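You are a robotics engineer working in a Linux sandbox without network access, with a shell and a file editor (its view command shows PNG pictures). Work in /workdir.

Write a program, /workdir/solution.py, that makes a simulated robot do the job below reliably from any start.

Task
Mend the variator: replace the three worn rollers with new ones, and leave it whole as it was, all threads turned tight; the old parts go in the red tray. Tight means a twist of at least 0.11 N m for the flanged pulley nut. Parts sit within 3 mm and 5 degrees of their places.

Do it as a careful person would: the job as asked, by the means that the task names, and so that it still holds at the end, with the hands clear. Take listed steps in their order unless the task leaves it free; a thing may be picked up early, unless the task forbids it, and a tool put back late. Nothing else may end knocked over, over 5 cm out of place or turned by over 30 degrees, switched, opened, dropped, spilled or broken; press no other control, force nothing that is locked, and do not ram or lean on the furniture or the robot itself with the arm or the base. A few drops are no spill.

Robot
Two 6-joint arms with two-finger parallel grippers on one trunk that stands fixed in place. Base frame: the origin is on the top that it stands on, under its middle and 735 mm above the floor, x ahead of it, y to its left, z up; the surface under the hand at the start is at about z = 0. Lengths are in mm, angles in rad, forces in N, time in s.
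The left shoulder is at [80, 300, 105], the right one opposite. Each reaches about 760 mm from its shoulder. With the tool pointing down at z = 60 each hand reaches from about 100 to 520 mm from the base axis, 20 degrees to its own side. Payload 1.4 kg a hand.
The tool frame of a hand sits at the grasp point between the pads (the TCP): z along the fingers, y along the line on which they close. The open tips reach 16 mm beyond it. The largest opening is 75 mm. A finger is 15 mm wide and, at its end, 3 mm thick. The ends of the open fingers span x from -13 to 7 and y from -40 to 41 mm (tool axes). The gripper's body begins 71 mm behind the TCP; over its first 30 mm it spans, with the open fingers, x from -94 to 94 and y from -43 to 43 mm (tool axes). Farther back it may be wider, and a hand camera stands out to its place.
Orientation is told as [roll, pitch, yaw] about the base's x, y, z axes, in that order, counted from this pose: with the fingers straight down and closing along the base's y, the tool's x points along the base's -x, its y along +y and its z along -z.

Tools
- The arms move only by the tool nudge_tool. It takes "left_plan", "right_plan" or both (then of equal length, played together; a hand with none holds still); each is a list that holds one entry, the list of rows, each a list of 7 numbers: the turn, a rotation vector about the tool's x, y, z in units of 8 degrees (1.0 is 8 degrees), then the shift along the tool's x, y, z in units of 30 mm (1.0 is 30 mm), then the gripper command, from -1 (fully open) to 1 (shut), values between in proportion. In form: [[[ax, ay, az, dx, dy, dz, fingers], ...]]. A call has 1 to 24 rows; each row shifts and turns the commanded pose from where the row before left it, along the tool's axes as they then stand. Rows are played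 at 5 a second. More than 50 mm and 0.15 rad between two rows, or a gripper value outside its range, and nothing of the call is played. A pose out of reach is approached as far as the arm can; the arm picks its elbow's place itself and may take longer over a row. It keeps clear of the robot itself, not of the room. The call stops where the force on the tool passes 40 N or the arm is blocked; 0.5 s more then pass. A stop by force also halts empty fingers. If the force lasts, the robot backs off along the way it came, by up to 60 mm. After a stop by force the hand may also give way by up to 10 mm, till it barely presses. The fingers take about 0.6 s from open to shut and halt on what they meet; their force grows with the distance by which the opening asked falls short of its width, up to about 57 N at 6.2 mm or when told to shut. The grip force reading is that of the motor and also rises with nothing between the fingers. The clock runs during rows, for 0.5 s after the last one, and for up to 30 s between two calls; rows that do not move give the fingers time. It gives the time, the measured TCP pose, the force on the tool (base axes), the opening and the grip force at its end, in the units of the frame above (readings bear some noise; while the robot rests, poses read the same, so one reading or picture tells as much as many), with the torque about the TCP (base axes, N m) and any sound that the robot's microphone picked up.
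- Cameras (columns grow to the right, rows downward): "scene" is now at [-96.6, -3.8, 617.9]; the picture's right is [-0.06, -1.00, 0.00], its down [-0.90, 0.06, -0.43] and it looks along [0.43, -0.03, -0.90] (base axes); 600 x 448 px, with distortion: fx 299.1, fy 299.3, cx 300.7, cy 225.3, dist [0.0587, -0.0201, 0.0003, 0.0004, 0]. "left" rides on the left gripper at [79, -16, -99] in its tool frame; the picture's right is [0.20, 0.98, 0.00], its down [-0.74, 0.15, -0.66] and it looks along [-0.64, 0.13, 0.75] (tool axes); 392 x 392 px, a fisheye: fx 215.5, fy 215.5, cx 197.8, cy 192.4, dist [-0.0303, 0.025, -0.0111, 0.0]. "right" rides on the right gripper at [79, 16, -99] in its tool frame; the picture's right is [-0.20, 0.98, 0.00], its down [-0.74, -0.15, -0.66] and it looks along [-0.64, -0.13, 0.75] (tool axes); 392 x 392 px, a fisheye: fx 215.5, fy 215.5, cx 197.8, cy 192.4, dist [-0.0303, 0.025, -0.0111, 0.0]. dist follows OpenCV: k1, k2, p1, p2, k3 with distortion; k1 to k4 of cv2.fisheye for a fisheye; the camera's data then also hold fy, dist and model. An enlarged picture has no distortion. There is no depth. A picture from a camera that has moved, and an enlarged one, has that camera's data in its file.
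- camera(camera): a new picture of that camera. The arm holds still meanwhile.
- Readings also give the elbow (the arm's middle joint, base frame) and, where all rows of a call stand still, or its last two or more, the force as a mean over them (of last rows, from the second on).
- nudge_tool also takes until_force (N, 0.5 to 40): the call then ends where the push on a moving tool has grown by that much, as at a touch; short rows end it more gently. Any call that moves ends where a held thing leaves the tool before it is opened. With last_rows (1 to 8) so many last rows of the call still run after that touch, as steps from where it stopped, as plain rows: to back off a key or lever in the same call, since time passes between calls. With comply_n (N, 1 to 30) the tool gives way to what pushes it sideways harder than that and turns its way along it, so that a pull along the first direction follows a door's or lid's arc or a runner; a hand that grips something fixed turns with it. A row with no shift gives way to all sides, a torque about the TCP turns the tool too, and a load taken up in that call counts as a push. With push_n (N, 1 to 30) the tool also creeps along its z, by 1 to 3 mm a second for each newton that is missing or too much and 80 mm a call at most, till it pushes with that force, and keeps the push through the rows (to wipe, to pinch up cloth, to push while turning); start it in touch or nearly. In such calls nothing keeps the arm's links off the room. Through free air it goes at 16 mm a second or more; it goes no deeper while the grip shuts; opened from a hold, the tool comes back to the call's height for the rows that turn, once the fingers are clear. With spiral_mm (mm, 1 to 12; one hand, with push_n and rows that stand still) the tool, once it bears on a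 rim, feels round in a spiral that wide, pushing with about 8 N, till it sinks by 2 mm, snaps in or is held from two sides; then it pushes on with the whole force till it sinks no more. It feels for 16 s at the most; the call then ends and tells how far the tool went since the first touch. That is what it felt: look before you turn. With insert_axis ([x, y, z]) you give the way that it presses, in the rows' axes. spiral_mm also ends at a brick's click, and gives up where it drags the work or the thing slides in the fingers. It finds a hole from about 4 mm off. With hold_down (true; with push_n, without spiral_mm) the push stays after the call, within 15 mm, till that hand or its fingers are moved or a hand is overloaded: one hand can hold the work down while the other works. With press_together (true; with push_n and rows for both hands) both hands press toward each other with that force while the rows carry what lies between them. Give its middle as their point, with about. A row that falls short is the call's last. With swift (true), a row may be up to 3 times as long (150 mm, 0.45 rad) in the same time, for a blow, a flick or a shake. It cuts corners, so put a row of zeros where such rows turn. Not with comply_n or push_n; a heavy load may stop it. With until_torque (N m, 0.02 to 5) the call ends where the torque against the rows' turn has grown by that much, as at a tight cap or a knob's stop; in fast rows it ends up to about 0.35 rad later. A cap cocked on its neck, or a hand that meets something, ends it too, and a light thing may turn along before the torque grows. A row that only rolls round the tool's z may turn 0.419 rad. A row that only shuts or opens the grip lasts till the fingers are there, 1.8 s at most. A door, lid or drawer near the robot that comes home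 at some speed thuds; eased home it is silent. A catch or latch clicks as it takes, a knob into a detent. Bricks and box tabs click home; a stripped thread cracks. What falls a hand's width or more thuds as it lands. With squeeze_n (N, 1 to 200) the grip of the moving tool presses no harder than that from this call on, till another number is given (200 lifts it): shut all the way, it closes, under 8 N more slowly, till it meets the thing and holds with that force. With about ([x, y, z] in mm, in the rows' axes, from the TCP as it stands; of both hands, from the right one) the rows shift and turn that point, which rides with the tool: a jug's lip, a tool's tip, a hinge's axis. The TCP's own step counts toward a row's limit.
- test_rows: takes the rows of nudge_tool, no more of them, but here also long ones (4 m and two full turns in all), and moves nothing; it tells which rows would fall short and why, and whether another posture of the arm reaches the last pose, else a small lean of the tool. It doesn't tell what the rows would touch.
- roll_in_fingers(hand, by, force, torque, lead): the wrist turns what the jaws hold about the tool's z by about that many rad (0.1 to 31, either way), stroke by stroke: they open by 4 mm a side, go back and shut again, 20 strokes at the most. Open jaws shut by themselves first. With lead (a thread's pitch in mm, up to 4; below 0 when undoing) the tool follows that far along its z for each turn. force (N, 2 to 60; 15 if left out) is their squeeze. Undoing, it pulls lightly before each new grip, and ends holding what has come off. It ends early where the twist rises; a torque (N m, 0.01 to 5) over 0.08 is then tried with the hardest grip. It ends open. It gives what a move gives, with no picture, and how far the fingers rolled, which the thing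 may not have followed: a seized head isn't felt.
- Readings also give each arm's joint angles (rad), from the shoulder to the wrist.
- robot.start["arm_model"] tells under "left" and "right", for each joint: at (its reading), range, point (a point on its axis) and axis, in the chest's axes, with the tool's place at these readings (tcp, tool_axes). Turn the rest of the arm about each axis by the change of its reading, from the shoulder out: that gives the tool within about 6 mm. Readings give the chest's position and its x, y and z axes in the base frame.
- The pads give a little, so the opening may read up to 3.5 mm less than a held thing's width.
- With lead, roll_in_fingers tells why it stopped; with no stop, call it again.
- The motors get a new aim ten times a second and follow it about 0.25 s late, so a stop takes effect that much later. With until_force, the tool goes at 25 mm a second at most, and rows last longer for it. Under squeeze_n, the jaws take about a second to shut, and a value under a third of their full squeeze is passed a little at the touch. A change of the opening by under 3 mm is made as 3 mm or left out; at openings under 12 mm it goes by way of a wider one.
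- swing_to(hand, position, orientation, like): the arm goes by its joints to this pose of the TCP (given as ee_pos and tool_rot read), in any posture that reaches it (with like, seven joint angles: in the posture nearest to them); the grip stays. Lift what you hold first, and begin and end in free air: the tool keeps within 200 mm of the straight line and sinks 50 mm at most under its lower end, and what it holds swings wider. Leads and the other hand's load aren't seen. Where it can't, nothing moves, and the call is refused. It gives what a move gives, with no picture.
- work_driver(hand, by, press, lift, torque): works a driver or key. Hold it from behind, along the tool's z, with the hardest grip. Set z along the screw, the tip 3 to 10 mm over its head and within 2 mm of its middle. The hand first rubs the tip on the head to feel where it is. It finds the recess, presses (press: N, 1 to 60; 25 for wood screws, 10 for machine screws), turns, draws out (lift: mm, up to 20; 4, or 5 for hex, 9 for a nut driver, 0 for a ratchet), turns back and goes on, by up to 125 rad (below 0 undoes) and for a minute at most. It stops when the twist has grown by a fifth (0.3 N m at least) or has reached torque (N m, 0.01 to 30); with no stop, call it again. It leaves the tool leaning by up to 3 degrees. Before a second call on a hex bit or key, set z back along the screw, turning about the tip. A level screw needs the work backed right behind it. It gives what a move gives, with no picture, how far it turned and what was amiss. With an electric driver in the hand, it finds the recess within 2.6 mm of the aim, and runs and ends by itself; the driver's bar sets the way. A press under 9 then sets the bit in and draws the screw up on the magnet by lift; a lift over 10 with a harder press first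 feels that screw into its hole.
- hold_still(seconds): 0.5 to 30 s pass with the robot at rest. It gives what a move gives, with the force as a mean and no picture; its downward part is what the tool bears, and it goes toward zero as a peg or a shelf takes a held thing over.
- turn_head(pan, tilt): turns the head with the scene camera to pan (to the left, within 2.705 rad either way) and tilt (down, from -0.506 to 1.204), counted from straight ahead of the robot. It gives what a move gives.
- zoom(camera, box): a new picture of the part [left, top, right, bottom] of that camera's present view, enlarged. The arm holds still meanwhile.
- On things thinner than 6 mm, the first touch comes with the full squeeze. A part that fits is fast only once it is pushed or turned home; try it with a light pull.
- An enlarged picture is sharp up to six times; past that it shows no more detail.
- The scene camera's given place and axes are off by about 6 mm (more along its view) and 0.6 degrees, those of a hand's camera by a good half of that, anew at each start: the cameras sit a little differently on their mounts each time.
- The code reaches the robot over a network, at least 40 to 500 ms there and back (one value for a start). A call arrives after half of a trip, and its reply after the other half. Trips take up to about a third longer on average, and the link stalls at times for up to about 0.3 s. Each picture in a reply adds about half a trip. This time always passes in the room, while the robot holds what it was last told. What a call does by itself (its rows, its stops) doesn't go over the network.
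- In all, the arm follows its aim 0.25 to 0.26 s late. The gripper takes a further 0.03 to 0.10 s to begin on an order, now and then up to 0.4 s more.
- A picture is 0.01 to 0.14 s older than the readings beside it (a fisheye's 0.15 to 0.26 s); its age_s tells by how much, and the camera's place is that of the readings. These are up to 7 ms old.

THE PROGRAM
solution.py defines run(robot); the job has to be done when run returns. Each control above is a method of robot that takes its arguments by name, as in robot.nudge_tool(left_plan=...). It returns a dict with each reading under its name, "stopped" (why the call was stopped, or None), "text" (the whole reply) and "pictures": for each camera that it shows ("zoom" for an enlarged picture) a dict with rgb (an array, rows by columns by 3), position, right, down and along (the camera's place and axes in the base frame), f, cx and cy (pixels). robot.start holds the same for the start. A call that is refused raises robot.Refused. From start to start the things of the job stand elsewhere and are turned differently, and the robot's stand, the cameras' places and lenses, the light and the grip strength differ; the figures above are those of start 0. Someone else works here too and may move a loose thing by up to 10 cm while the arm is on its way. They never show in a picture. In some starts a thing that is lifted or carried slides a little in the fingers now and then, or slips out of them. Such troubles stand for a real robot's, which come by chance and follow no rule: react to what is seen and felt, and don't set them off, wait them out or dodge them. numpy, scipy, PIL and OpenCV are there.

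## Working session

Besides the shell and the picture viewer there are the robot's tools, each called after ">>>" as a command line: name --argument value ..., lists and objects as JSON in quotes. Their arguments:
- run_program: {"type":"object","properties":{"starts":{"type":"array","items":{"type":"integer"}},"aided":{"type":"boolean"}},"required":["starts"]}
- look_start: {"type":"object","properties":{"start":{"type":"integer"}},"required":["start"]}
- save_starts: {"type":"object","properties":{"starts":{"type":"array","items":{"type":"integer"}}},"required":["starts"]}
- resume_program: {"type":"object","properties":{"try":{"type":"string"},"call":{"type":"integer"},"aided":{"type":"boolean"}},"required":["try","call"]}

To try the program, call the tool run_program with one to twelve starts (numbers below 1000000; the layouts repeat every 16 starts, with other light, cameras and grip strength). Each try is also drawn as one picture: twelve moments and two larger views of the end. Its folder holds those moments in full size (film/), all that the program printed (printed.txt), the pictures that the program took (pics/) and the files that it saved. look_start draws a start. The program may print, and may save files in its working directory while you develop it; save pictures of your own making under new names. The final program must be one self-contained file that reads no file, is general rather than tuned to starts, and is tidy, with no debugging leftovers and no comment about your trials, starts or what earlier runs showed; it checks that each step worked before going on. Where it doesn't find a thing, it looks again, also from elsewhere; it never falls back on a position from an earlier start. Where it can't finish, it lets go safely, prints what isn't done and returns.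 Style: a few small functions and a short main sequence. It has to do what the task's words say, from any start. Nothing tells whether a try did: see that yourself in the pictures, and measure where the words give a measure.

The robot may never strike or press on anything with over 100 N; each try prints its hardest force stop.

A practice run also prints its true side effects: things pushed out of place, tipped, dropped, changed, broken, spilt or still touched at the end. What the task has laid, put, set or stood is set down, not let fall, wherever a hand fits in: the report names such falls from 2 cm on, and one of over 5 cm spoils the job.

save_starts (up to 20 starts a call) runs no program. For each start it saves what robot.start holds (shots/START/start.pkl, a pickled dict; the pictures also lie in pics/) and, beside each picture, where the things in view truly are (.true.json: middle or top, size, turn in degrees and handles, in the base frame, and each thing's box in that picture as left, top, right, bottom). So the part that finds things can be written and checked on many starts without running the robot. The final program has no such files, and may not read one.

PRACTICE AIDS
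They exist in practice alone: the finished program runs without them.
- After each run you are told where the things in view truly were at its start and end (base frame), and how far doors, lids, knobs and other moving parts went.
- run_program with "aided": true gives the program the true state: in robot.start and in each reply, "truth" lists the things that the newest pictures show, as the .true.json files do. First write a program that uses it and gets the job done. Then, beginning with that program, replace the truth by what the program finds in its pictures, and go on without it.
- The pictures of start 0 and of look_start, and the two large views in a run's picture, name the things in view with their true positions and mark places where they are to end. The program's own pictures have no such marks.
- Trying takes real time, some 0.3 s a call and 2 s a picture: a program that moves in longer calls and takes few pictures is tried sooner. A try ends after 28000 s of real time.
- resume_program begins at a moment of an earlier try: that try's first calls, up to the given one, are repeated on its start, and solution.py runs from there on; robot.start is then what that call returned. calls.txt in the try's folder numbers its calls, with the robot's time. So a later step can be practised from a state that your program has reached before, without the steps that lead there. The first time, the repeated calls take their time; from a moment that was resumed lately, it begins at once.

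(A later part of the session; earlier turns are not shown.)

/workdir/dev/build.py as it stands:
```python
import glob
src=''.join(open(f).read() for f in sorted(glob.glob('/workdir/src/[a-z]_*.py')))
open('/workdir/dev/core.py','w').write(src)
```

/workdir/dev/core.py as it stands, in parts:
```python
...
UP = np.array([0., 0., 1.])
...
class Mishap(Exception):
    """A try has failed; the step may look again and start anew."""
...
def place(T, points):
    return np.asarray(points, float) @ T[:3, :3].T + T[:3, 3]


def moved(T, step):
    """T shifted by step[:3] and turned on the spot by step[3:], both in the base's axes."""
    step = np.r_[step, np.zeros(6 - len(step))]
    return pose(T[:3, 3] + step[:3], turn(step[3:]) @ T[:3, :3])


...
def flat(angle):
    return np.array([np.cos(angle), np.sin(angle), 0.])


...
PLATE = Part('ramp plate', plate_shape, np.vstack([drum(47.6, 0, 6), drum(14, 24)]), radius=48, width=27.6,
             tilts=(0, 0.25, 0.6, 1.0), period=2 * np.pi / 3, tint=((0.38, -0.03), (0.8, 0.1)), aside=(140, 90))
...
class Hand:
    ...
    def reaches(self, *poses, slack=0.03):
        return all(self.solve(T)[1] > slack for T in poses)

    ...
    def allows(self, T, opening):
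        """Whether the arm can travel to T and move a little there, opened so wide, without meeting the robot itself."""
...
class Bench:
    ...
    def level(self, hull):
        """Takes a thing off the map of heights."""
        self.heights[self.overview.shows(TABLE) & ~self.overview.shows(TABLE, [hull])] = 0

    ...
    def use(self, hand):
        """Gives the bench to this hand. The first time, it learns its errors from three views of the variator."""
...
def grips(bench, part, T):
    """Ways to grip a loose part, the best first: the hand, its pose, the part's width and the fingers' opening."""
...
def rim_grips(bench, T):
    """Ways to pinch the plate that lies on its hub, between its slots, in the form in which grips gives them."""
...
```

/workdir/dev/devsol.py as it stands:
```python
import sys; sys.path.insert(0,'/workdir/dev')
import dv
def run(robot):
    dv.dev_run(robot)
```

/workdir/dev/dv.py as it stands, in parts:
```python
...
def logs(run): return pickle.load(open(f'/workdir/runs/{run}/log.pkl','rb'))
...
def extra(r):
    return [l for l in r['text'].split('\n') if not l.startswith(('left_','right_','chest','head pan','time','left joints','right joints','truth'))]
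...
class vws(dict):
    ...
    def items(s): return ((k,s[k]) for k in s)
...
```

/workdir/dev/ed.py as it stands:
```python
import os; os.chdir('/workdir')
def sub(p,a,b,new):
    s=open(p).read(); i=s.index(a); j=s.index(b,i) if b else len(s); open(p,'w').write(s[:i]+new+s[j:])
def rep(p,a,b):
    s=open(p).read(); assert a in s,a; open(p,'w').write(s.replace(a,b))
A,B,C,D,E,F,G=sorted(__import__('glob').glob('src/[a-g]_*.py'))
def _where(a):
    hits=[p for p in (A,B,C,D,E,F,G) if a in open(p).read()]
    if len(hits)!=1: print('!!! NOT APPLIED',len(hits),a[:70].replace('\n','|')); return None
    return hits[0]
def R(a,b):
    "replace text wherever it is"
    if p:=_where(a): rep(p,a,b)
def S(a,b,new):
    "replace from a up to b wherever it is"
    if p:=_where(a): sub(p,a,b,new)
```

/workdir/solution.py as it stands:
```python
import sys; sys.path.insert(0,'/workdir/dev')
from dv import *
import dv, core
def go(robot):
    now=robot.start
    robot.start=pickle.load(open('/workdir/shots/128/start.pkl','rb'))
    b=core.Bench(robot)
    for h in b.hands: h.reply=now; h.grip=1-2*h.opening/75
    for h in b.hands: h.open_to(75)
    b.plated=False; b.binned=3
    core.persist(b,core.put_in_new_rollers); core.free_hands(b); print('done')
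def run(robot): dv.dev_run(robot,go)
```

```bash
cd /workdir; sed -n '/^> pick new roller #19/,/^> put_in_new_rollers #34/p' runs/042_start128/dbg.txt | cut -c1-170; python3 - <<'E'
import sys; sys.path.insert(0,'/workdir/dev')
from dv import *
import collections,re
L=logs('042_start128')
for i in range(20,32):
    n,kw,r=L[i]
    if n in('nudge_tool','test_rows'): print(i,n,[l[:330] for l in extra(r) if 'meet' in l or 'short' in l],r.get('left_joint angles'),r.get('left_ee_pos'))
c=collections.Counter()
for n,kw,r in L[40:90]:
    if n=='test_rows':
        t=[v for k,v in r.items() if 'fall short' in k]
        print(list(kw)[0][0],len(list(kw.values())[0][0]),t[0][:150] if t else 'ok')
E
```

```text
> pick new roller #19
      #20 t946 r tip[ 401.5 -293.6  108.7] rpy[0.3 0.9 0.4] F[1. 0. 2.] Tz0.04 w74.9  17  
      #21 t950 l tip[223.5  26.5 140.6] rpy[  0.    0.  -58.8] F[-1.  3. -2.] Tz0.04 w74.9  18  
    sight #23 met 0.90 jump [ 4.15  2.23 -1.07  1.45  0.31 -4.92]
      #24 t956 l tip[224.6  27.9 142.5] rpy[ 0.3 -0.4  9.4] F[ 0. -2.  1.] Tz0.01 w74.9  15  
    sight #25 met 0.93 jump [-0.46  0.73 -1.04  0.22 -0.42 -0.24]
      #26 t963 l tip[222.   26.3 142.3] rpy[  -0.1   -0.4 -127.3] F[ 1. -3.  1.] Tz0.03 w74.9  23  
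    sight #27 met 0.99 jump [-0.24  2.1  -0.67  0.32  0.32  0.1 ]
    allows True l [ 38. -39.   7.] [ -8.  27. -56.] open 33
      #29 t966 l tip[221.8  28.1 141.5] rpy[  -0.4   -0.4 -127.6] F[ 1. -2. -0.] Tz0.03 w33.1  1  
      #30 t971 l tip[ 38.  -40.7  50.6] rpy[ -9.9  24.6 -56.3] F[0. 2. 0.] Tz0.0 w33.1  19  
      #31 t972 l tip[ 40.2 -44.3  59.5] rpy[-10.1  24.2 -56.3] F[-2.  4. -1.] Tz0.04 w33.1  1  
!!! put_in_new_rollers Mishap('the left arm came too near the robot itself') 
> free_hands #31
      #32 t978 l tip[399.9 296.8 103.8] rpy[-0.3  0.7  0.3] F[ 1. -0.  1.] Tz-0.01 w33.1  24  
      #33 t980 l tip[399.  296.8 103.1] rpy[-0.2  0.9  0.3] F[1. 0. 1.] Tz0.0 w33.1  1  
> put_in_new_rollers #34
20 nudge_tool [] [-0.01, 0.428, 0.0, 1.342, 1.379, 1.552, 0.077] [396.0, 297.2, 116.0]
21 nudge_tool [] [1.031, 0.367, 0.0, 1.265, 1.511, 1.571, 0.005] [223.5, 26.5, 156.6]
24 nudge_tool [] [0.908, 0.236, 0.0, 1.421, 1.464, 1.573, 1.157] [224.3, 24.4, 160.3]
26 nudge_tool [] [1.152, 0.229, 0.0, 1.428, 1.454, 1.55, -0.984] [217.6, 28.5, 159.4]
28 test_rows [] None None
29 nudge_tool [] [1.152, 0.227, 0.0, 1.429, 1.454, 1.552, -0.99] [217.6, 28.3, 159.3]
30 nudge_tool ["left hand out of reach, approached as far as the arm can: row 18 (row 18: the arm would meet the robot's body; short by 3.0 mm and 0.017 rad)"] [1.412, 0.721, 0.0, 1.227, 1.492, 1.227, 0.496] [39.3, -49.2, 66.7]
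31 nudge_tool ['left hand out of reach, approached as far as the arm can: row 1 (row 1: joint 4 at its end (1 is at the shoulder); short by 15.0 mm and 0.0 rad)'] [1.408, 0.726, 0.0, 1.18, 1.529, 1.227, 0.494] [41.5, -52.6, 75.7]
l 19 row 11, 12, 13, 14, 15, 16, 17, 18, 19 (row 11: the arm would meet the robot's body; short by 44.0 mm and 0.087 rad; another posture of the arm reache
r 18 row 10, 12, 13, 16, 17 (row 10: the arm would meet the robot's body; short by 18.0 mm and 0.0 rad; another posture of the arm reaches the last pose)
l 19 row 11, 12, 13, 14, 15, 16, 17, 18, 19 (row 11: the arm would meet the robot's body; short by 44.0 mm and 0.087 rad; another posture of the arm reache
r 18 row 10, 13, 14, 17 (row 10: the arm would meet the robot's body; short by 24.0 mm and 0.0 rad; another posture of the arm reaches the last pose)
l 19 row 11, 12, 13, 14, 15, 16, 17, 18, 19 (row 11: the arm would meet the robot's body; short by 41.0 mm and 0.052 rad; another posture of the arm reache
l 19 row 11, 12, 13, 14, 15, 16, 17, 18, 19 (row 11: the arm would meet the robot's body; short by 41.0 mm and 0.087 rad; another posture of the arm reache
r 18 row 12, 13, 16 (row 12: the arm would meet the robot's body; short by 5.0 mm and 0.0 rad; another posture of the arm reaches the last pose)
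l 19 row 11, 12, 13, 14, 15, 16, 17, 18, 19 (row 11: the arm would meet the robot's body; short by 42.0 mm and 0.0 rad; another posture of the arm reaches 
r 18 row 10, 13, 14, 17 (row 10: the arm would meet the robot's body; short by 21.0 mm and 0.0 rad; another posture of the arm reaches the last pose)
r 19 row 11, 13, 17, 18 (row 11: the arm would meet the robot's body; short by 15.0 mm and 0.0 rad; another posture of the arm reaches the last pose)
l 19 row 11, 12, 13, 14, 15, 16, 17, 18, 19 (row 11: the arm would meet the robot's body; short by 42.0 mm and 0.035 rad; another posture of the arm reache
r 18 row 10, 11, 12, 13, 14, 15, 16, 17, 18 (row 10: the arm would meet the robot's body; short by 28.0 mm and 0.0 rad; another posture of the arm reaches 
l 19 row 11, 12, 13, 14, 15, 16, 17, 18, 19 (row 11: the arm would meet the robot's body; short by 44.0 mm and 0.035 rad; another posture of the arm reache
r 18 row 10, 11, 12, 13, 15, 16, 17 (row 10: the arm would meet the robot's body; short by 22.0 mm and 0.0 rad; another posture of the arm reaches the last
r 18 row 10, 12, 13, 16, 17 (row 10: the arm would meet the robot's body; short by 9.0 mm and 0.0 rad; another posture of the arm reaches the last pose)
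l 19 row 11, 12, 13, 14, 15, 16, 17, 18, 19 (row 11: the arm would meet the robot's body; short by 44.0 mm and 0.087 rad; another posture of the arm reache
r 18 row 10, 13, 14, 17 (row 10: the arm would meet the robot's body; short by 25.0 mm and 0.0 rad; another posture of the arm reaches the last pose)
r 18 row 10, 11, 12, 13, 15, 16, 17 (row 10: the arm would meet the robot's body; short by 22.0 mm and 0.0 rad; another posture of the arm reaches the last
r 18 row 10, 12, 13, 16, 17 (row 10: the arm would meet the robot's body; short by 18.0 mm and 0.0 rad; another posture of the arm reaches the last pose)
l 19 row 11, 12, 13, 14, 15, 16, 17, 18, 19 (row 11: the arm would meet the robot's body; short by 45.0 mm and 0.0 rad; another posture of the arm reaches 
l 19 row 11, 12, 13, 14, 15, 16, 17, 18, 19 (row 11: the arm would meet the robot's body; short by 45.0 mm and 0.0 rad; another posture of the arm reaches 
r 18 row 10, 11, 12, 13, 14, 15, 16, 17, 18 (row 10: the arm would meet the robot's body; short by 28.0 mm and 0.0 rad; another posture of the arm reaches 
l 19 row 11, 12, 13, 14, 15, 16, 17, 18, 19 (row 11: the arm would meet the robot's body; short by 44.0 mm and 0.087 rad; another posture of the arm reache
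l 19 row 11, 12, 13, 14, 15, 16, 17, 18, 19 (row 11: the arm would meet the robot's body; short by 44.0 mm and 0.035 rad; another posture of the arm reache
r 18 row 10, 13, 14, 17 (row 10: the arm would meet the robot's body; short by 24.0 mm and 0.0 rad; another posture of the arm reaches the last pose)
l 19 row 11, 12, 13, 14, 15, 16, 17, 18, 19 (row 11: the arm would meet the robot's body; short by 41.0 mm and 0.052 rad; another posture of the arm reache
l 19 row 11, 12, 13, 14, 15, 16, 17, 18, 19 (row 11: the arm would meet the robot's body; short by 41.0 mm and 0.087 rad; another posture of the arm reache
r 18 row 10, 12, 13, 16, 17 (row 10: the arm would meet the robot's body; short by 9.0 mm and 0.0 rad; another posture of the arm reaches the last pose)
r 18 row 10, 11, 12, 13, 14, 15, 16, 17, 18 (row 10: the arm would meet the robot's body; short by 27.0 mm and 0.0 rad; no clear posture reaches the last p
l 19 row 11, 12, 13, 14, 15, 16, 17, 18, 19 (row 11: the arm would meet the robot's body; short by 41.0 mm and 0.0 rad; no clear posture reaches the last p
r 18 row 12, 13, 16 (row 12: the arm would meet the robot's body; short by 5.0 mm and 0.0 rad; another posture of the arm reaches the last pose)
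l 19 row 11, 12, 13, 14, 15, 16, 17, 18, 19 (row 11: the arm would meet the robot's body; short by 45.0 mm and 0.0 rad; another posture of the arm reaches 
l 19 row 11, 12, 13, 14, 15, 16, 17, 18, 19 (row 11: the arm would meet the robot's body; short by 45.0 mm and 0.0 rad; another posture of the arm reaches 
l 19 row 11, 12, 13, 14, 15, 16, 17, 18, 19 (row 11: the arm would meet the robot's body; short by 42.0 mm and 0.0 rad; another posture of the arm reaches 
l 19 row 11, 12, 13, 14, 15, 16, 17, 18, 19 (row 11: the arm would meet the robot's body; short by 45.0 mm and 0.035 rad; another posture of the arm reache
r 18 row 10, 16, 17 (row 10: the arm would meet the robot's body; short by 11.0 mm and 0.0 rad; another posture of the arm reaches the last pose)
l 19 row 11, 12, 13, 14, 15, 16, 17, 18, 19 (row 11: the arm would meet the robot's body; short by 44.0 mm and 0.0 rad; another posture of the arm reaches 
r 18 row 10, 13, 14, 17 (row 10: the arm would meet the robot's body; short by 21.0 mm and 0.0 rad; another posture of the arm reaches the last pose)
r 19 row 11, 13, 17, 18 (row 11: the arm would meet the robot's body; short by 15.0 mm and 0.0 rad; another posture of the arm reaches the last pose)
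r 18 row 10, 13, 14, 17 (row 10: the arm would meet the robot's body; short by 25.0 mm and 0.0 rad; another posture of the arm reaches the last pose)
l 19 row 11, 12, 13, 14, 15, 16, 17, 18, 19 (row 11: the arm would meet the robot's body; short by 42.0 mm and 0.035 rad; another posture of the arm reache
r 18 row 10, 11, 12, 13, 14, 15, 16, 17, 18 (row 10: the arm would meet the robot's body; short by 30.0 mm and 0.0 rad; another posture of the arm reaches 
l 19 row 11, 12, 13, 14, 15, 16, 17, 18, 19 (row 11: the arm would meet the robot's body; short by 40.0 mm and 0.0 rad; another posture of the arm reaches 
r 19 row 11, 12, 13, 14, 15, 16, 17, 18, 19 (row 11: the arm would meet the robot's body; short by 36.0 mm and 0.0 rad; no clear posture reaches the last p
r 19 row 11, 14, 17 (row 11: the arm would meet the robot's body; short by 40.0 mm and 0.0 rad; another posture of the arm reaches the last pose)
r 18 row 10, 13, 14 (row 10: the arm would meet the robot's body; short by 27.0 mm and 0.0 rad; another posture of the arm reaches the last pose)
l 19 row 11, 12, 13, 14, 15, 16, 17, 18, 19 (row 11: the arm would meet the robot's body; short by 41.0 mm and 0.035 rad; another posture of the arm reache
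r 18 row 10, 11, 12, 13, 14, 15, 16, 17, 18 (row 10: the arm would meet the robot's body; short by 36.0 mm and 0.0 rad; another posture of the arm reaches 
l 19 row 11, 12, 13, 14, 15, 16, 17, 18, 19 (row 11: the arm would meet the robot's body; short by 42.0 mm and 0.0 rad; another posture of the arm reaches 
```

```bash
cd /workdir; cat > /tmp/e4.py <<'E'
import sys; sys.path.insert(0,'/workdir/dev')
from ed import *
S('def pick(bench, part, T):','    bench.tried.append(G)','''def choose_grip(bench, part, T):
    """The best grip that the robot can make with room to spare, or else at all."""
    for margin in (6, 2):
        ways = rim_grips(bench, T) if part is PLATE and T[2, 2] < 0 else grips(bench, part, T)
        for hand, G, width, opening in itertools.islice((way for way in ways if way[0].reaches(way[1])), 200):
            if bench.use(hand).allows(G, opening, margin):
                return hand, G, width, opening
    raise Mishap(f'the {part.name} is out of reach')


def pick(bench, part, T):
    """Picks up the loose part at T and gives the hand that has it."""
    bench.level(place(T, 1.3 * part.hull))
    hand, G, width, opening = choose_grip(bench, part, T)
''')
R("def allows(self, T, opening):","def allows(self, T, opening, margin=6):")
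R("near = [moved(T, 6 * flat(angle) + up * UP) for up in (16, -3) for angle in np.arange(4) * np.pi / 2]",
  "near = [moved(T, margin * flat(angle) + up * UP) for up in (16, -3) for angle in np.arange(4) * np.pi / 2]")
R("            if 'would meet' in self.reply['text']:\n",
  "            if any(float(short) > 8 for short in re.findall(r'would meet[^;]*; short by (\\d+)', self.reply['text'])):\n")
R("import itertools\n","import itertools\nimport re\n")
E
python3 /tmp/e4.py; python3 dev/build.py; grep -n "would meet" dev/core.py
```

```text
524:            if any(float(short) > 8 for short in re.findall(r'would meet[^;]*; short by (\d+)', self.reply['text'])):
```

>>> resume_program --try "036_start128" --call 389 --aided true

```text
start 128: the program ran to its end; ended at 1918 s after 625 calls; force stops 0; side effects: none; picture: runs/043_start128/film.png
truly, at the start (base frame, mm): finned sheave middle [225.0, 30.0, 33.0], turned -90.0 degrees; sliding sheave middle [225.0, 30.0, 67.0], turned -90.0 degrees; green roller middle [348.0, 93.0, 10.0], turned -156.0 degrees; green roller middle [339.0, 137.0, 8.0], turned 68.0 degrees; green roller middle [65.0, 63.0, 10.0], turned 146.0 degrees; dark ramp plate middle [224.0, 30.0, 89.0], turned -90.0 degrees; flanged pulley nut middle [225.0, 30.0, 108.0], turned -90.0 degrees; red tray top [290.0, -164.0, 4.0], turned -83.0 degrees; new spark plug middle [310.0, 310.0, 39.0], turned -90.0 degrees; red plug boot middle [312.0, 360.0, 40.0], turned 0.0 degrees; tall head nut middle [320.0, 410.0, 32.0], turned -90.0 degrees; thick head washer middle [235.0, 310.0, 27.0], turned -90.0 degrees; tall head nut middle [275.0, 410.0, 32.0], turned -90.0 degrees; thick head washer middle [235.0,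 360.0, 27.0], turned -90.0 degrees; tall head nut middle [320.0, 460.0, 32.0], turned -90.0 degrees; wooden peg board middle [250.0, 385.0, 15.0], turned -90.0 degrees
truly, at the end (base frame, mm): finned sheave middle [225.0, 30.0, 33.0], turned -90.0 degrees; steel boss middle [225.0, 30.0, 65.0], turned -90.0 degrees; sliding sheave middle [225.0, 30.0, 67.0], turned -89.0 degrees; green roller middle [225.0, 0.0, 70.0], turned 91.0 degrees; green roller middle [251.0, 16.0, 70.0], turned -29.0 degrees; green roller middle [199.0, 44.0, 70.0], turned 151.0 degrees; green roller middle [225.0, 60.0, 70.0], turned 91.0 degrees; green roller middle [43.0, -40.0, 10.0], turned -145.0 degrees; green roller middle [200.0, 15.0, 70.0], turned -149.0 degrees; dark ramp plate middle [99.0, 134.0, 12.0], turned -74.0 degrees; flanged pulley nut middle [375.0, 253.0, 7.0], turned 22.0 degrees; worn roller middle [312.0, -178.0, 14.0], turned -155.0 degrees; worn roller middle [310.0, -149.0, 14.0], turned 32.0 degrees; worn roller middle [282.0, -164.0, 14.0], turned 31.0 degrees; red tray top [290.0, -164.0, 4.0], turned -83.0 degrees; new spark plug middle [310.0, 310.0, 39.0], turned -90.0 degrees
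A try failed: the left arm came too near the robot itself.
A try failed: the new roller is out of reach.
A try failed: the new roller is out of reach.
A try failed: the new roller is out of reach.
A try failed: the right hand did not get where it should.
A try failed: the new roller is out of reach.
A try failed: the new roller is out of reach.
Traceback (most recent call last):
  File "/workdir/dev/dv.py", line 153, in dev_run
    try: (go or core.run)(robot)
         ~~~~~~~~~~~~~~~~^^^^^^^
  File "solution.py", line 11, in go
    core.persist(b,core.put_in_new_rollers); core.free_hands(b); print('done')
    ~~~~~~~~~~~~^^^^^^^^^^^^^^^^^^^^^^^^^^^
  File "/workdir/dev/core.py", line 1518, in persist
    raise Trouble('too many tries failed')
core.Trouble: too many tries failed
```

```bash
cd /workdir; grep -v "allows False" runs/043_start128/dbg.txt | awk '/allows True/{p=1} p{print} /^!!!/{p=0}' | cut -c1-170; python3 - <<'E'
import sys; sys.path.insert(0,'/workdir/dev')
from dv import *
L=logs('043_start128')
for i,(n,kw,r) in enumerate(L):
    if n=='nudge_tool' and ('short by' in r['text']): print(i,n,[l[:230] for l in extra(r) if 'meet' in l or 'short' in l])
E
```

```text
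    allows True l [ 38. -40.   8.] [ -8.  27. -56.] open 28
      #32 t976 l tip[396.  296.6 103.4] rpy[-0.5  0.7 -0. ] F[-1. -1.  0.] Tz0.03 w28.1  1  
      #33 t982 l tip[ 40.3 -39.7  49.6] rpy[ -9.7  24.6 -56.1] F[-0.  1.  0.] Tz0.0 w28.1  24  
    spot new roller #34 met 0.72 at [ 36.2 -39.9  12.6] z [-0.56  0.83 -0.04] yaw -145.9 shift [-3.   0.7  1.2 -0.5 -0.3 -0.4]
      #35 t984 l tip[ 40.3 -39.7  49.5] rpy[ -9.7  24.6 -56.1] F[-1.  1.  0.] Tz0.0 w28.1  9  
      #36 t985 l tip[ 41.7 -41.8  56.2] rpy[ -9.7  24.4 -56. ] F[-1.  6. -1.] Tz-0.01 w28.1  1  
   !! go the left arm came too near the robot itself
!!! put_in_new_rollers Mishap('the left arm came too near the robot itself') 
    allows True r [ 39. -41.  10.] [  0.  35. -36.] open 32
      #423 t1586 r tip[ 395.6 -295.8  109.7] rpy[ 0.6  1.  -0.1] F[-1.  1. -0.] Tz0.0 w33.1  1  
      #424 t1591 r tip[ 41.3 -40.6  50.9] rpy[  0.5  35.  -35.2] F[ 1. -0.  2.] Tz0.02 w33.1  20  
    spot new roller #425 met 0.96 at [ 37.1 -39.1  11.3] z [ 0.57 -0.82  0.05] yaw 34.6 shift [-2.4  2.1  0.6 -0.5 -0.4  0.2]
      #426 t1593 r tip[ 40.2 -40.4  43.4] rpy[  0.5  35.1 -35.2] F[-0.  0.  0.] Tz0.03 w33.1  9  
   !! go the right hand did not get where it should
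!!! put_in_new_rollers Mishap('the right hand did not get where it should') 
35 nudge_tool ["left hand out of reach, approached as far as the arm can: row 1 (row 1: the arm would meet the robot's body; short by 10.0 mm and 0.017 rad)"]
36 nudge_tool ['left hand out of reach, approached as far as the arm can: row 1 (row 1: joint 4 at its end (1 is at the shoulder); short by 16.0 mm and 0.0 rad)']
426 nudge_tool ["right hand out of reach, approached as far as the arm can: row 2 (row 2: the arm would meet the robot's body; short by 7.0 mm and 0.0 rad)"]
```

```bash
cd /workdir; cp dev/devsol.py solution.py; awk 'length>120{print FILENAME": "FNR}' dev/core.py
```

```text
dev/core.py: 983
```

>>> run_program --starts '[201,206,208,204,211,215,200,203]' --aided true

```text
start 201: the program ran to its end; ended at 1098 s after 561 calls; force stops 0; side effects: none; picture: runs/044_start201/film.png
truly, at the start (base frame, mm): finned sheave middle [225.0, 30.0, 33.0], turned -90.0 degrees; sliding sheave middle [225.0, 30.0, 67.0], turned -90.0 degrees; green roller middle [320.0, 115.0, 10.0], turned 18.0 degrees; green roller middle [253.0, 269.0, 8.0], turned 23.0 degrees; green roller middle [75.0, 16.0, 10.0], turned -168.0 degrees; dark ramp plate middle [224.0, 30.0, 89.0], turned -90.0 degrees; flanged pulley nut middle [225.0, 30.0, 108.0], turned -90.0 degrees; red tray top [281.0, -165.0, 4.0], turned -117.0 degrees; new spark plug middle [310.0, 310.0, 39.0], turned -90.0 degrees; red plug boot middle [312.0, 360.0, 40.0], turned 0.0 degrees; tall head nut middle [320.0, 410.0, 32.0], turned -90.0 degrees; thick head washer middle [235.0, 310.0, 27.0], turned -90.0 degrees; tall head nut middle [275.0, 410.0, 32.0], turned -90.0 degrees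; thick head washer middle [235.0, 360.0, 27.0], turned -90.0 degrees; tall head nut middle [320.0, 460.0, 32.0], turned -90.0 degrees; wooden peg board middle [250.0, 385.0, 15.0], turned -90.0 degrees
truly, at the end (base frame, mm): finned sheave middle [225.0, 30.0, 33.0], turned -90.0 degrees; sliding sheave middle [225.0, 30.0, 67.0], turned -89.0 degrees; green roller middle [250.0, 45.0, 70.0], turned 30.0 degrees; green roller middle [199.0, 44.0, 70.0], turned -29.0 degrees; dark ramp plate middle [224.0, 31.0, 89.0], turned -89.0 degrees; flanged pulley nut middle [225.0, 30.0, 108.0], turned 60.0 degrees; worn roller middle [310.0, -164.0, 14.0], turned -152.0 degrees; worn roller middle [262.0, -139.0, 14.0], turned 39.0 degrees; worn roller middle [278.0, -168.0, 14.0], turned 32.0 degrees; red tray top [281.0, -165.0, 4.0], turned -117.0 degrees; new spark plug middle [310.0, 310.0, 39.0], turned -90.0 degrees; red plug boot middle [312.0, 360.0, 40.0], turned 0.0 degrees; tall head nut middle [320.0, 410.0, 32.0], turned -90.0 degrees; thick head washer middle [235.0, 310.0, 27.0], turned -90.0 degrees; tall head nut middle [275.0, 410.0, 32.0], turned -90.0 degrees; thick head washer middle [235.0, 360.0, 27.0], turned -90.0 degrees
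The variator is mended.

start 206: the program ran to its end; ended at 1008 s after 511 calls; force stops 0; side effects: none; picture: runs/044_start206/film.png
truly, at the start (base frame, mm): finned sheave middle [225.0, -70.0, 33.0], turned -90.0 degrees; sliding sheave middle [225.0, -70.0, 67.0], turned -90.0 degrees; green roller middle [84.0, 17.0, 10.0], turned 18.0 degrees; green roller middle [362.0, -60.0, 10.0], turned 73.0 degrees; green roller middle [112.0, 100.0, 10.0], turned -42.0 degrees; dark ramp plate middle [224.0, -70.0, 89.0], turned -90.0 degrees; flanged pulley nut middle [225.0, -70.0, 108.0], turned -90.0 degrees; red tray top [272.0, -224.0, 4.0], turned -88.0 degrees; tall head nut middle [320.0, 310.0, 32.0], turned -90.0 degrees; red plug boot middle [312.0, 260.0, 40.0], turned 0.0 degrees; tall head nut middle [320.0, 360.0, 32.0], turned -90.0 degrees; new spark plug middle [310.0, 210.0, 39.0], turned -90.0 degrees; tall head nut middle [275.0, 310.0, 32.0], turned -90.0 degrees; tall head nut middle [275.0, 360.0, 32.0], turned -90.0 degrees; wooden peg board middle [250.0, 285.0, 15.0], turned -90.0 degrees; red tray middle [272.0, -224.0, 14.0], turned -88.0 degrees
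truly, at the end (base frame, mm): finned sheave middle [225.0, -70.0, 33.0], turned -90.0 degrees; sliding sheave middle [225.0, -70.0, 67.0], turned -90.0 degrees; dark ramp plate middle [224.0, -69.0, 89.0], turned -90.0 degrees; flanged pulley nut middle [225.0, -70.0, 108.0], turned 51.0 degrees; worn roller middle [296.0, -241.0, 14.0], turned 153.0 degrees; worn roller middle [264.0, -228.0, 14.0], turned 20.0 degrees; worn roller middle [299.0, -210.0, 14.0], turned 21.0 degrees; red tray top [272.0, -224.0, 4.0], turned -88.0 degrees; tall head nut middle [320.0, 310.0, 32.0], turned -90.0 degrees; red plug boot middle [312.0, 260.0, 40.0], turned 0.0 degrees; tall head nut middle [320.0, 360.0, 32.0], turned -90.0 degrees; new spark plug middle [310.0, 210.0, 39.0], turned -90.0 degrees; tall head nut middle [275.0, 310.0, 32.0], turned -90.0 degrees; tall head nut middle [275.0, 360.0, 32.0], turned -90.0 degrees; red tray middle [272.0, -224.0, 14.0], turned -88.0 degrees; wooden peg board middle [250.0, 285.0, 15.0], turned -90.0 degrees
The variator is mended.

start 208: the program ran to its end; ended at 1086 s after 535 calls; force stops 0; side effects: none; picture: runs/044_start208/film.png
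truly, at the start (base frame, mm): finned sheave middle [225.0, 30.0, 33.0], turned -90.0 degrees; sliding sheave middle [225.0, 30.0, 67.0], turned -90.0 degrees; green roller middle [348.0, 93.0, 10.0], turned -156.0 degrees; green roller middle [339.0, 137.0, 8.0], turned 68.0 degrees; green roller middle [65.0, 63.0, 10.0], turned 146.0 degrees; dark ramp plate middle [224.0, 30.0, 89.0], turned -90.0 degrees; flanged pulley nut middle [225.0, 30.0, 108.0], turned -90.0 degrees; red tray top [290.0, -164.0, 4.0], turned -83.0 degrees; new spark plug middle [310.0, 310.0, 39.0], turned -90.0 degrees; red plug boot middle [312.0, 360.0, 40.0], turned 0.0 degrees; tall head nut middle [320.0, 410.0, 32.0], turned -90.0 degrees; thick head washer middle [235.0, 310.0, 27.0], turned -90.0 degrees; tall head nut middle [275.0, 410.0, 32.0], turned -90.0 degrees; thick head washer middle [235.0, 360.0, 27.0], turned -90.0 degrees; tall head nut middle [320.0, 460.0, 32.0], turned -90.0 degrees; wooden peg board middle [250.0, 385.0, 15.0], turned -90.0 degrees
truly, at the end (base frame, mm): finned sheave middle [225.0, 30.0, 33.0], turned -90.0 degrees; sliding sheave middle [225.0, 30.0, 67.0], turned -90.0 degrees; green roller middle [225.0, 1.0, 70.0], turned 89.0 degrees; green roller middle [251.0, 45.0, 70.0], turned 30.0 degrees; dark ramp plate middle [224.0, 30.0, 89.0], turned -90.0 degrees; flanged pulley nut middle [225.0, 30.0, 108.0], turned 57.0 degrees; worn roller middle [262.0, -153.0, 14.0], turned -92.0 degrees; worn roller middle [290.0, -168.0, 14.0], turned 30.0 degrees; worn roller middle [313.0, -145.0, 14.0], turned 31.0 degrees; red tray top [290.0, -164.0, 4.0], turned -83.0 degrees; new spark plug middle [310.0, 310.0, 39.0], turned -90.0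 degrees; red plug boot middle [312.0, 360.0, 40.0], turned 0.0 degrees; tall head nut middle [320.0, 410.0, 32.0], turned -90.0 degrees; thick head washer middle [235.0, 310.0, 27.0], turned -90.0 degrees; tall head nut middle [275.0, 410.0, 32.0], turned -90.0 degrees; thick head washer middle [235.0, 360.0, 27.0], turned -90.0 degrees
The variator is mended.

start 204: the program ran to its end; ended at 1302 s after 640 calls; force stops 0; side effects: none; picture: runs/044_start204/film.png
truly, at the start (base frame, mm): finned sheave middle [225.0, 30.0, 33.0], turned -90.0 degrees; sliding sheave middle [225.0, 30.0, 67.0], turned -90.0 degrees; green roller middle [160.0, 253.0, 8.0], turned -138.0 degrees; green roller middle [292.0, 194.0, 20.0], turned 86.0 degrees; green roller middle [72.0, 132.0, 10.0], turned -138.0 degrees; dark ramp plate middle [224.0, 30.0, 89.0], turned -90.0 degrees; flanged pulley nut middle [225.0, 30.0, 108.0], turned -90.0 degrees; red tray top [282.0, -141.0, 4.0], turned -91.0 degrees; new spark plug middle [310.0, 310.0, 39.0], turned -90.0 degrees; red plug boot middle [312.0, 360.0, 40.0], turned 0.0 degrees; tall head nut middle [320.0, 410.0, 32.0], turned -90.0 degrees; thick head washer middle [235.0, 310.0, 27.0], turned -90.0 degrees; tall head nut middle [275.0, 410.0, 32.0], turned -90.0 degrees; thick head washer middle [235.0, 360.0, 27.0], turned -90.0 degrees; tall head nut middle [320.0, 460.0, 32.0], turned -90.0 degrees; wooden peg board middle [250.0, 385.0, 15.0], turned -90.0 degrees
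truly, at the end (base frame, mm): finned sheave middle [225.0, 30.0, 33.0], turned -90.0 degrees; sliding sheave middle [225.0, 30.0, 67.0], turned -88.0 degrees; green roller middle [199.0, 45.0, 70.0], turned 152.0 degrees; dark ramp plate middle [224.0, 30.0, 89.0], turned -89.0 degrees; flanged pulley nut middle [225.0, 30.0, 108.0], turned 59.0 degrees; worn roller middle [260.0, -122.0, 14.0], turned -137.0 degrees; worn roller middle [262.0, -152.0, 14.0], turned 36.0 degrees; worn roller middle [302.0, -134.0, 14.0], turned 34.0 degrees; red tray top [282.0, -141.0, 4.0], turned -91.0 degrees; new spark plug middle [310.0, 310.0, 39.0], turned -90.0 degrees; red plug boot middle [312.0, 360.0, 40.0], turned 0.0 degrees; tall head nut middle [320.0, 410.0, 32.0], turned -90.0 degrees; thick head washer middle [235.0, 310.0, 27.0], turned -90.0 degrees; tall head nut middle [275.0, 410.0, 32.0], turned -90.0 degrees; thick head washer middle [235.0, 360.0, 27.0], turned -90.0 degrees; tall head nut middle [320.0, 460.0, 32.0], turned -90.0 degrees
A try failed: the right fingers shut to 21.4 mm, not 14.4.
A try failed: the right fingers shut to 0.0 mm, not 14.4.
A try failed: the right fingers shut to 0.3 mm, not 19.0.
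A try failed: the right camera does not show the worn roller where it should be.
A try failed: the left camera does not show the worn roller where it should be.
A try failed: the right fingers shut to 0.9 mm, not 14.4.
The variator is mended.

start 211: the program ran to its end; ended at 1034 s after 570 calls; force stops 0; side effects: none; picture: runs/044_start211/film.png
truly, at the start (base frame, mm): finned sheave middle [275.0, 30.0, 33.0], turned -90.0 degrees; sliding sheave middle [275.0, 30.0, 67.0], turned -90.0 degrees; green roller middle [151.0, 35.0, 10.0], turned -35.0 degrees; green roller middle [123.0, 227.0, 20.0], turned 109.0 degrees; green roller middle [387.0, 203.0, 10.0], turned 163.0 degrees; dark ramp plate middle [274.0, 30.0, 89.0], turned -90.0 degrees; flanged pulley nut middle [275.0, 30.0, 108.0], turned -90.0 degrees; red tray top [267.0, -160.0, 4.0], turned -121.0 degrees; new spark plug middle [360.0, 310.0, 39.0], turned -90.0 degrees; red plug boot middle [362.0, 360.0, 40.0], turned 0.0 degrees; thick head washer middle [285.0, 310.0, 27.0], turned -90.0 degrees; tall head nut middle [370.0, 410.0, 32.0], turned -90.0 degrees; thick head washer middle [285.0, 360.0, 27.0], turned -90.0 degrees; tall head nut middle [325.0, 410.0, 32.0], turned -90.0 degrees; wooden peg board middle [300.0, 385.0, 15.0], turned -90.0 degrees; thick head washer middle [285.0, 410.0, 27.0], turned -90.0 degrees
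truly, at the end (base frame, mm): finned sheave middle [275.0, 30.0, 33.0], turned -90.0 degrees; sliding sheave middle [275.0, 30.0, 67.0], turned -91.0 degrees; green roller middle [250.0, 46.0, 70.0], turned 149.0 degrees; dark ramp plate middle [275.0, 30.0, 89.0], turned -91.0 degrees; flanged pulley nut middle [275.0, 30.0, 108.0], turned 68.0 degrees; worn roller middle [282.0, -187.0, 14.0], turned -153.0 degrees; worn roller middle [253.0, -132.0, 14.0], turned 82.0 degrees; worn roller middle [263.0, -159.0, 14.0], turned 36.0 degrees; red tray top [267.0, -160.0, 4.0], turned -121.0 degrees; new spark plug middle [360.0, 310.0, 39.0], turned -90.0 degrees; red plug boot middle [362.0, 360.0, 40.0], turned 0.0 degrees; thick head washer middle [285.0, 310.0, 27.0], turned -90.0 degrees; tall head nut middle [370.0, 410.0, 32.0], turned -90.0 degrees; thick head washer middle [285.0, 360.0, 27.0], turned -90.0 degrees; tall head nut middle [325.0, 410.0, 32.0], turned -90.0 degrees; wooden peg board middle [300.0, 385.0, 15.0], turned -90.0 degrees
The variator is mended.

start 215: the program ran to its end; ended at 1032 s after 514 calls; force stops 0; side effects: none; picture: runs/044_start215/film.png
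truly, at the start (base frame, mm): finned sheave middle [225.0, 30.0, 33.0], turned -90.0 degrees; sliding sheave middle [225.0, 30.0, 67.0], turned -90.0 degrees; green roller middle [79.0, 164.0, 10.0], turned -53.0 degrees; green roller middle [103.0, 27.0, 10.0], turned 88.0 degrees; green roller middle [362.0, 171.0, 10.0], turned -12.0 degrees; dark ramp plate middle [224.0, 30.0, 89.0], turned -90.0 degrees; flanged pulley nut middle [225.0, 30.0, 108.0], turned -90.0 degrees; red tray top [301.0, -142.0, 4.0], turned -107.0 degrees; new spark plug middle [310.0, 310.0, 39.0], turned -90.0 degrees; red plug boot middle [312.0, 360.0, 40.0], turned 0.0 degrees; tall head nut middle [320.0, 410.0, 32.0], turned -90.0 degrees; thick head washer middle [235.0, 310.0, 27.0], turned -90.0 degrees; tall head nut middle [275.0, 410.0, 32.0], turned -90.0 degrees; thick head washer middle [235.0, 360.0, 27.0], turned -90.0 degrees; tall head nut middle [320.0, 460.0, 32.0], turned -90.0 degrees; wooden peg board middle [250.0, 385.0, 15.0], turned -90.0 degrees
truly, at the end (base frame, mm): finned sheave middle [225.0, 30.0, 33.0], turned -90.0 degrees; sliding sheave middle [225.0, 30.0, 67.0], turned -90.0 degrees; green roller middle [250.0, 45.0, 70.0], turned 30.0 degrees; dark ramp plate middle [225.0, 30.0, 89.0], turned -89.0 degrees; flanged pulley nut middle [225.0, 30.0, 108.0], turned 60.0 degrees; worn roller middle [277.0, -121.0, 14.0], turned -60.0 degrees; worn roller middle [294.0, -144.0, 14.0], turned 33.0 degrees; worn roller middle [328.0, -139.0, 14.0], turned 31.0 degrees; red tray top [301.0, -142.0, 4.0], turned -107.0 degrees; new spark plug middle [310.0, 310.0, 39.0], turned -90.0 degrees; red plug boot middle [312.0, 360.0, 40.0], turned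 0.0 degrees; tall head nut middle [320.0, 410.0, 32.0], turned -90.0 degrees; thick head washer middle [235.0, 310.0, 27.0], turned -90.0 degrees; tall head nut middle [275.0, 410.0, 32.0], turned -90.0 degrees; thick head washer middle [235.0, 360.0, 27.0], turned -90.0 degrees; tall head nut middle [320.0, 460.0, 32.0], turned -90.0 degrees
The variator is mended.

start 200: the program ran to its end; ended at 960 s after 488 calls; force stops 0; side effects: none; picture: runs/044_start200/film.png
truly, at the start (base frame, mm): finned sheave middle [275.0, -120.0, 33.0], turned -90.0 degrees; sliding sheave middle [275.0, -120.0, 67.0], turned -90.0 degrees; green roller middle [141.0, -72.0, 10.0], turned 62.0 degrees; green roller middle [114.0, 107.0, 10.0], turned 85.0 degrees; green roller middle [380.0, 7.0, 10.0], turned -154.0 degrees; dark ramp plate middle [274.0, -120.0, 89.0], turned -90.0 degrees; flanged pulley nut middle [275.0, -120.0, 108.0], turned -90.0 degrees; red tray top [302.0, -310.0, 4.0], turned -116.0 degrees; tall head nut middle [370.0, 310.0, 32.0], turned -90.0 degrees; tall head nut middle [370.0, 260.0, 32.0], turned -90.0 degrees; tall head nut middle [325.0, 310.0, 32.0], turned -90.0 degrees; tall head nut middle [325.0, 260.0, 32.0], turned -90.0 degrees; red plug boot middle [362.0, 210.0, 40.0], turned 0.0 degrees; thick head washer middle [285.0, 310.0, 27.0], turned -90.0 degrees; thick head washer middle [285.0, 260.0, 27.0], turned -90.0 degrees; red tray middle [302.0, -310.0, 14.0], turned -116.0 degrees
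truly, at the end (base frame, mm): finned sheave middle [275.0, -120.0, 33.0], turned -90.0 degrees; sliding sheave middle [275.0, -120.0, 67.0], turned -91.0 degrees; green roller middle [274.0, -149.0, 70.0], turned 89.0 degrees; dark ramp plate middle [274.0, -120.0, 89.0], turned -91.0 degrees; flanged pulley nut middle [275.0, -120.0, 108.0], turned -36.0 degrees; worn roller middle [337.0, -308.0, 14.0], turned -2.0 degrees; worn roller middle [317.0, -338.0, 14.0], turned -9.0 degrees; worn roller middle [299.0, -309.0, 14.0], turned -2.0 degrees; red tray top [302.0, -310.0, 4.0], turned -116.0 degrees; tall head nut middle [370.0, 310.0, 32.0], turned -90.0 degrees; tall head nut middle [370.0, 260.0, 32.0], turned -90.0 degrees; tall head nut middle [325.0, 310.0, 32.0], turned -90.0 degrees; tall head nut middle [325.0, 260.0, 32.0], turned -90.0 degrees; red plug boot middle [362.0, 210.0, 40.0], turned 0.0 degrees; thick head washer middle [285.0, 310.0, 27.0], turned -90.0 degrees; thick head washer middle [285.0, 260.0, 27.0], turned -90.0 degrees
The variator is mended.

start 203: the program ran to its end; ended at 948 s after 491 calls; force stops 0; side effects: none; picture: runs/044_start203/film.png
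truly, at the start (base frame, mm): finned sheave middle [275.0, -20.0, 33.0], turned -90.0 degrees; sliding sheave middle [275.0, -20.0, 67.0], turned -90.0 degrees; green roller middle [146.0, -40.0, 10.0], turned 50.0 degrees; green roller middle [368.0, 55.0, 10.0], turned -156.0 degrees; green roller middle [93.0, 138.0, 10.0], turned -99.0 degrees; dark ramp plate middle [274.0, -20.0, 89.0], turned -90.0 degrees; flanged pulley nut middle [275.0, -20.0, 108.0], turned -90.0 degrees; red tray top [210.0, -217.0, 4.0], turned -108.0 degrees; red plug boot middle [362.0, 310.0, 40.0], turned 0.0 degrees; new spark plug middle [360.0, 260.0, 39.0], turned -90.0 degrees; tall head nut middle [370.0, 360.0, 32.0], turned -90.0 degrees; tall head nut middle [325.0, 360.0, 32.0], turned -90.0 degrees; thick head washer middle [285.0, 310.0, 27.0], turned -90.0 degrees; tall head nut middle [370.0, 410.0, 32.0], turned -90.0 degrees; thick head washer middle [285.0, 260.0, 27.0], turned -90.0 degrees; wooden peg board middle [300.0, 335.0, 15.0], turned -90.0 degrees
truly, at the end (base frame, mm): finned sheave middle [275.0, -20.0, 33.0], turned -90.0 degrees; sliding sheave middle [275.0, -20.0, 67.0], turned -90.0 degrees; green roller middle [301.0, -5.0, 70.0], turned -150.0 degrees; dark ramp plate middle [275.0, -20.0, 89.0], turned -90.0 degrees; flanged pulley nut middle [275.0, -20.0, 108.0], turned -52.0 degrees; worn roller middle [232.0, -244.0, 14.0], turned -121.0 degrees; worn roller middle [243.0, -210.0, 14.0], turned 26.0 degrees; worn roller middle [208.0, -218.0, 14.0], turned 69.0 degrees; red tray top [210.0, -217.0, 4.0], turned -108.0 degrees; red plug boot middle [362.0, 310.0, 40.0], turned 0.0 degrees; new spark plug middle [360.0, 260.0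, 39.0], turned -90.0 degrees; tall head nut middle [370.0, 360.0, 32.0], turned -90.0 degrees; tall head nut middle [325.0, 360.0, 32.0], turned -90.0 degrees; tall head nut middle [370.0, 410.0, 32.0], turned -90.0 degrees; thick head washer middle [285.0, 310.0, 27.0], turned -90.0 degrees; thick head washer middle [285.0, 260.0, 27.0], turned -90.0 degrees
The variator is mended.
```

```bash
cd /workdir; mkdir -p dev/src_v5a; cp src/*.py dev/src_v5a/; cp dev/core.py dev/v5a.py; grep -n "^!!!\|^> take_out" runs/044_start204/dbg.txt | cut -c1-120; n=$(grep -n "^!!!" runs/044_start204/dbg.txt | head -1 | cut -d: -f1); sed -n "$((n-32)),$((n+2))p" runs/044_start204/dbg.txt | cut -c1-170
```

```text
265:> take_out_worn_rollers #176
286:!!! take_out_worn_rollers Mishap('the right fingers shut to 21.4 mm, not 14.4') 
291:> take_out_worn_rollers #192
316:!!! take_out_worn_rollers Mishap('the right fingers shut to 0.0 mm, not 14.4') 
321:> take_out_worn_rollers #209
347:!!! take_out_worn_rollers Mishap('the right fingers shut to 0.3 mm, not 19.0') 
352:> take_out_worn_rollers #227
373:!!! take_out_worn_rollers Mishap('the right camera does not show the worn roller where it should be') 
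377:> take_out_worn_rollers #241
400:!!! take_out_worn_rollers Mishap('the left camera does not show the worn roller where it should be') 
404:> take_out_worn_rollers #257
431:!!! take_out_worn_rollers Mishap('the right fingers shut to 0.9 mm, not 14.4') 
436:> take_out_worn_rollers #276
475:> take_out_worn_rollers #302
509:> take_out_worn_rollers #326
541:> take_out_worn_rollers #348
    sight #171 met 0.93 jump [-0.09 -0.08  0.25  0.08 -0.02  0.27]
> look_down #171
      #172 t377 r tip[ 108.  -105.7  139.8] rpy[ 0.2 -0.5 81.5] F[1. 2. 0.] Tz0.0 w75.0  20  
    spots ramp plate #174 [[88, -118, 12], [6, 0, 12]]
    identify ramp plate #174 at [  88. -118.   12.] -> [ 88.7 -94.4   1.8] z [ 0.03 -0.02  1.  ]
  inspect = [ 88.72 -94.44   1.83] z [ 0.03 -0.02  1.  ] yaw 73.2
  seek = [ 88.72 -94.44   1.83] z [ 0.03 -0.02  1.  ] yaw -166.8
  clear_away = True
  take_off_plate = True
> free_hands #174
      #175 t386 r tip[ 393.8 -294.3  104.6] rpy[-0.2  1.3  0.5] F[-0.  0.  1.] Tz0.03 w75.0  18  
> take_out_worn_rollers #176
> read_channels #176
  = {'new': [0, 2, 4], 'worn': [1, 3, 5], 'none': []} posts -59.6 wood [-0.43 -0.03  4.72]
> ways_in #177
      #178 t388 r tip[ 393.8 -294.1  104.5] rpy[-0.2  1.3  0.5] F[ 0. -0.  1.] Tz0.02 w21.8  1  
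> enter_channel #178
      #179 t393 r tip[255.9  47.2 106.9] rpy[ 0.4  0.  30.5] F[0. 0. 1.] Tz-0.01 w21.8  19  
    sight #180 met 0.93 jump [ 0.7   0.22  0.76  0.11 -0.3  -0.05]
      #181 t396 r tip[248.3  44.3  90.7] rpy[-0.3  0.8 30.1] F[2. 3. 0.] Tz0.04 w21.8  8  
    go  (2,) miss [-0.09  0.32  3.29  0.66 -0.59 -0.07]
    sight #182 met 0.94 jump [ 0.84 -0.35 -0.44 -0.07  0.12 -0.16]
      #183 t399 r tip[248.1  45.5  87.5] rpy[ 0.3 -0.2 30. ] F[1. 3. 0.] Tz0.02 w21.8  7  
      #184 t401 r tip[247.8  43.7  87. ] rpy[ 0.2 -0.4 29.8] F[1. 1. 0.] Tz-0.02 w21.8  9  
      #185 t404 r tip[248.2  44.   87.2] rpy[ 0.4 -0.6 30.2] F[-1. -2. -1.] Tz0.03 w21.8  9  
    go  (0.8,) miss [ 0.1   0.56 -0.7  -0.61  0.32 -0.15]
      #186 t407 r tip[248.7  46.5  75.7] rpy[ 0.6 -0.8 29.9] F[0. 2. 1.] Tz-0.01 w21.8  12  
      #187 t408 r tip[247.8  43.9  68.4] rpy[ 0.2 -0.4 30.1] F[-1. -2. -0.] Tz0.0 w21.9  4  
    lower True miss [ 0.47  0.66  3.57 -0.39  0.2  -0.05]
  enter_channel = True
      #188 t410 r tip[248.2  43.4  68.6] rpy[ 0.4 -0.2 29.9] F[-0. -1.  0.] Tz-0.01 w21.4  1 {'squeeze_n': 40} 
   !! take the right fingers shut to 21.4 mm, not 14.4
!!! take_out_worn_rollers Mishap('the right fingers shut to 21.4 mm, not 14.4') 
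> free_hands #188
      #189 t411 r tip[248.5  43.2  68.6] rpy[-0.  -0.4 30.2] F[ 0. -2. -0.] Tz-0.01 w22.1  1  
```

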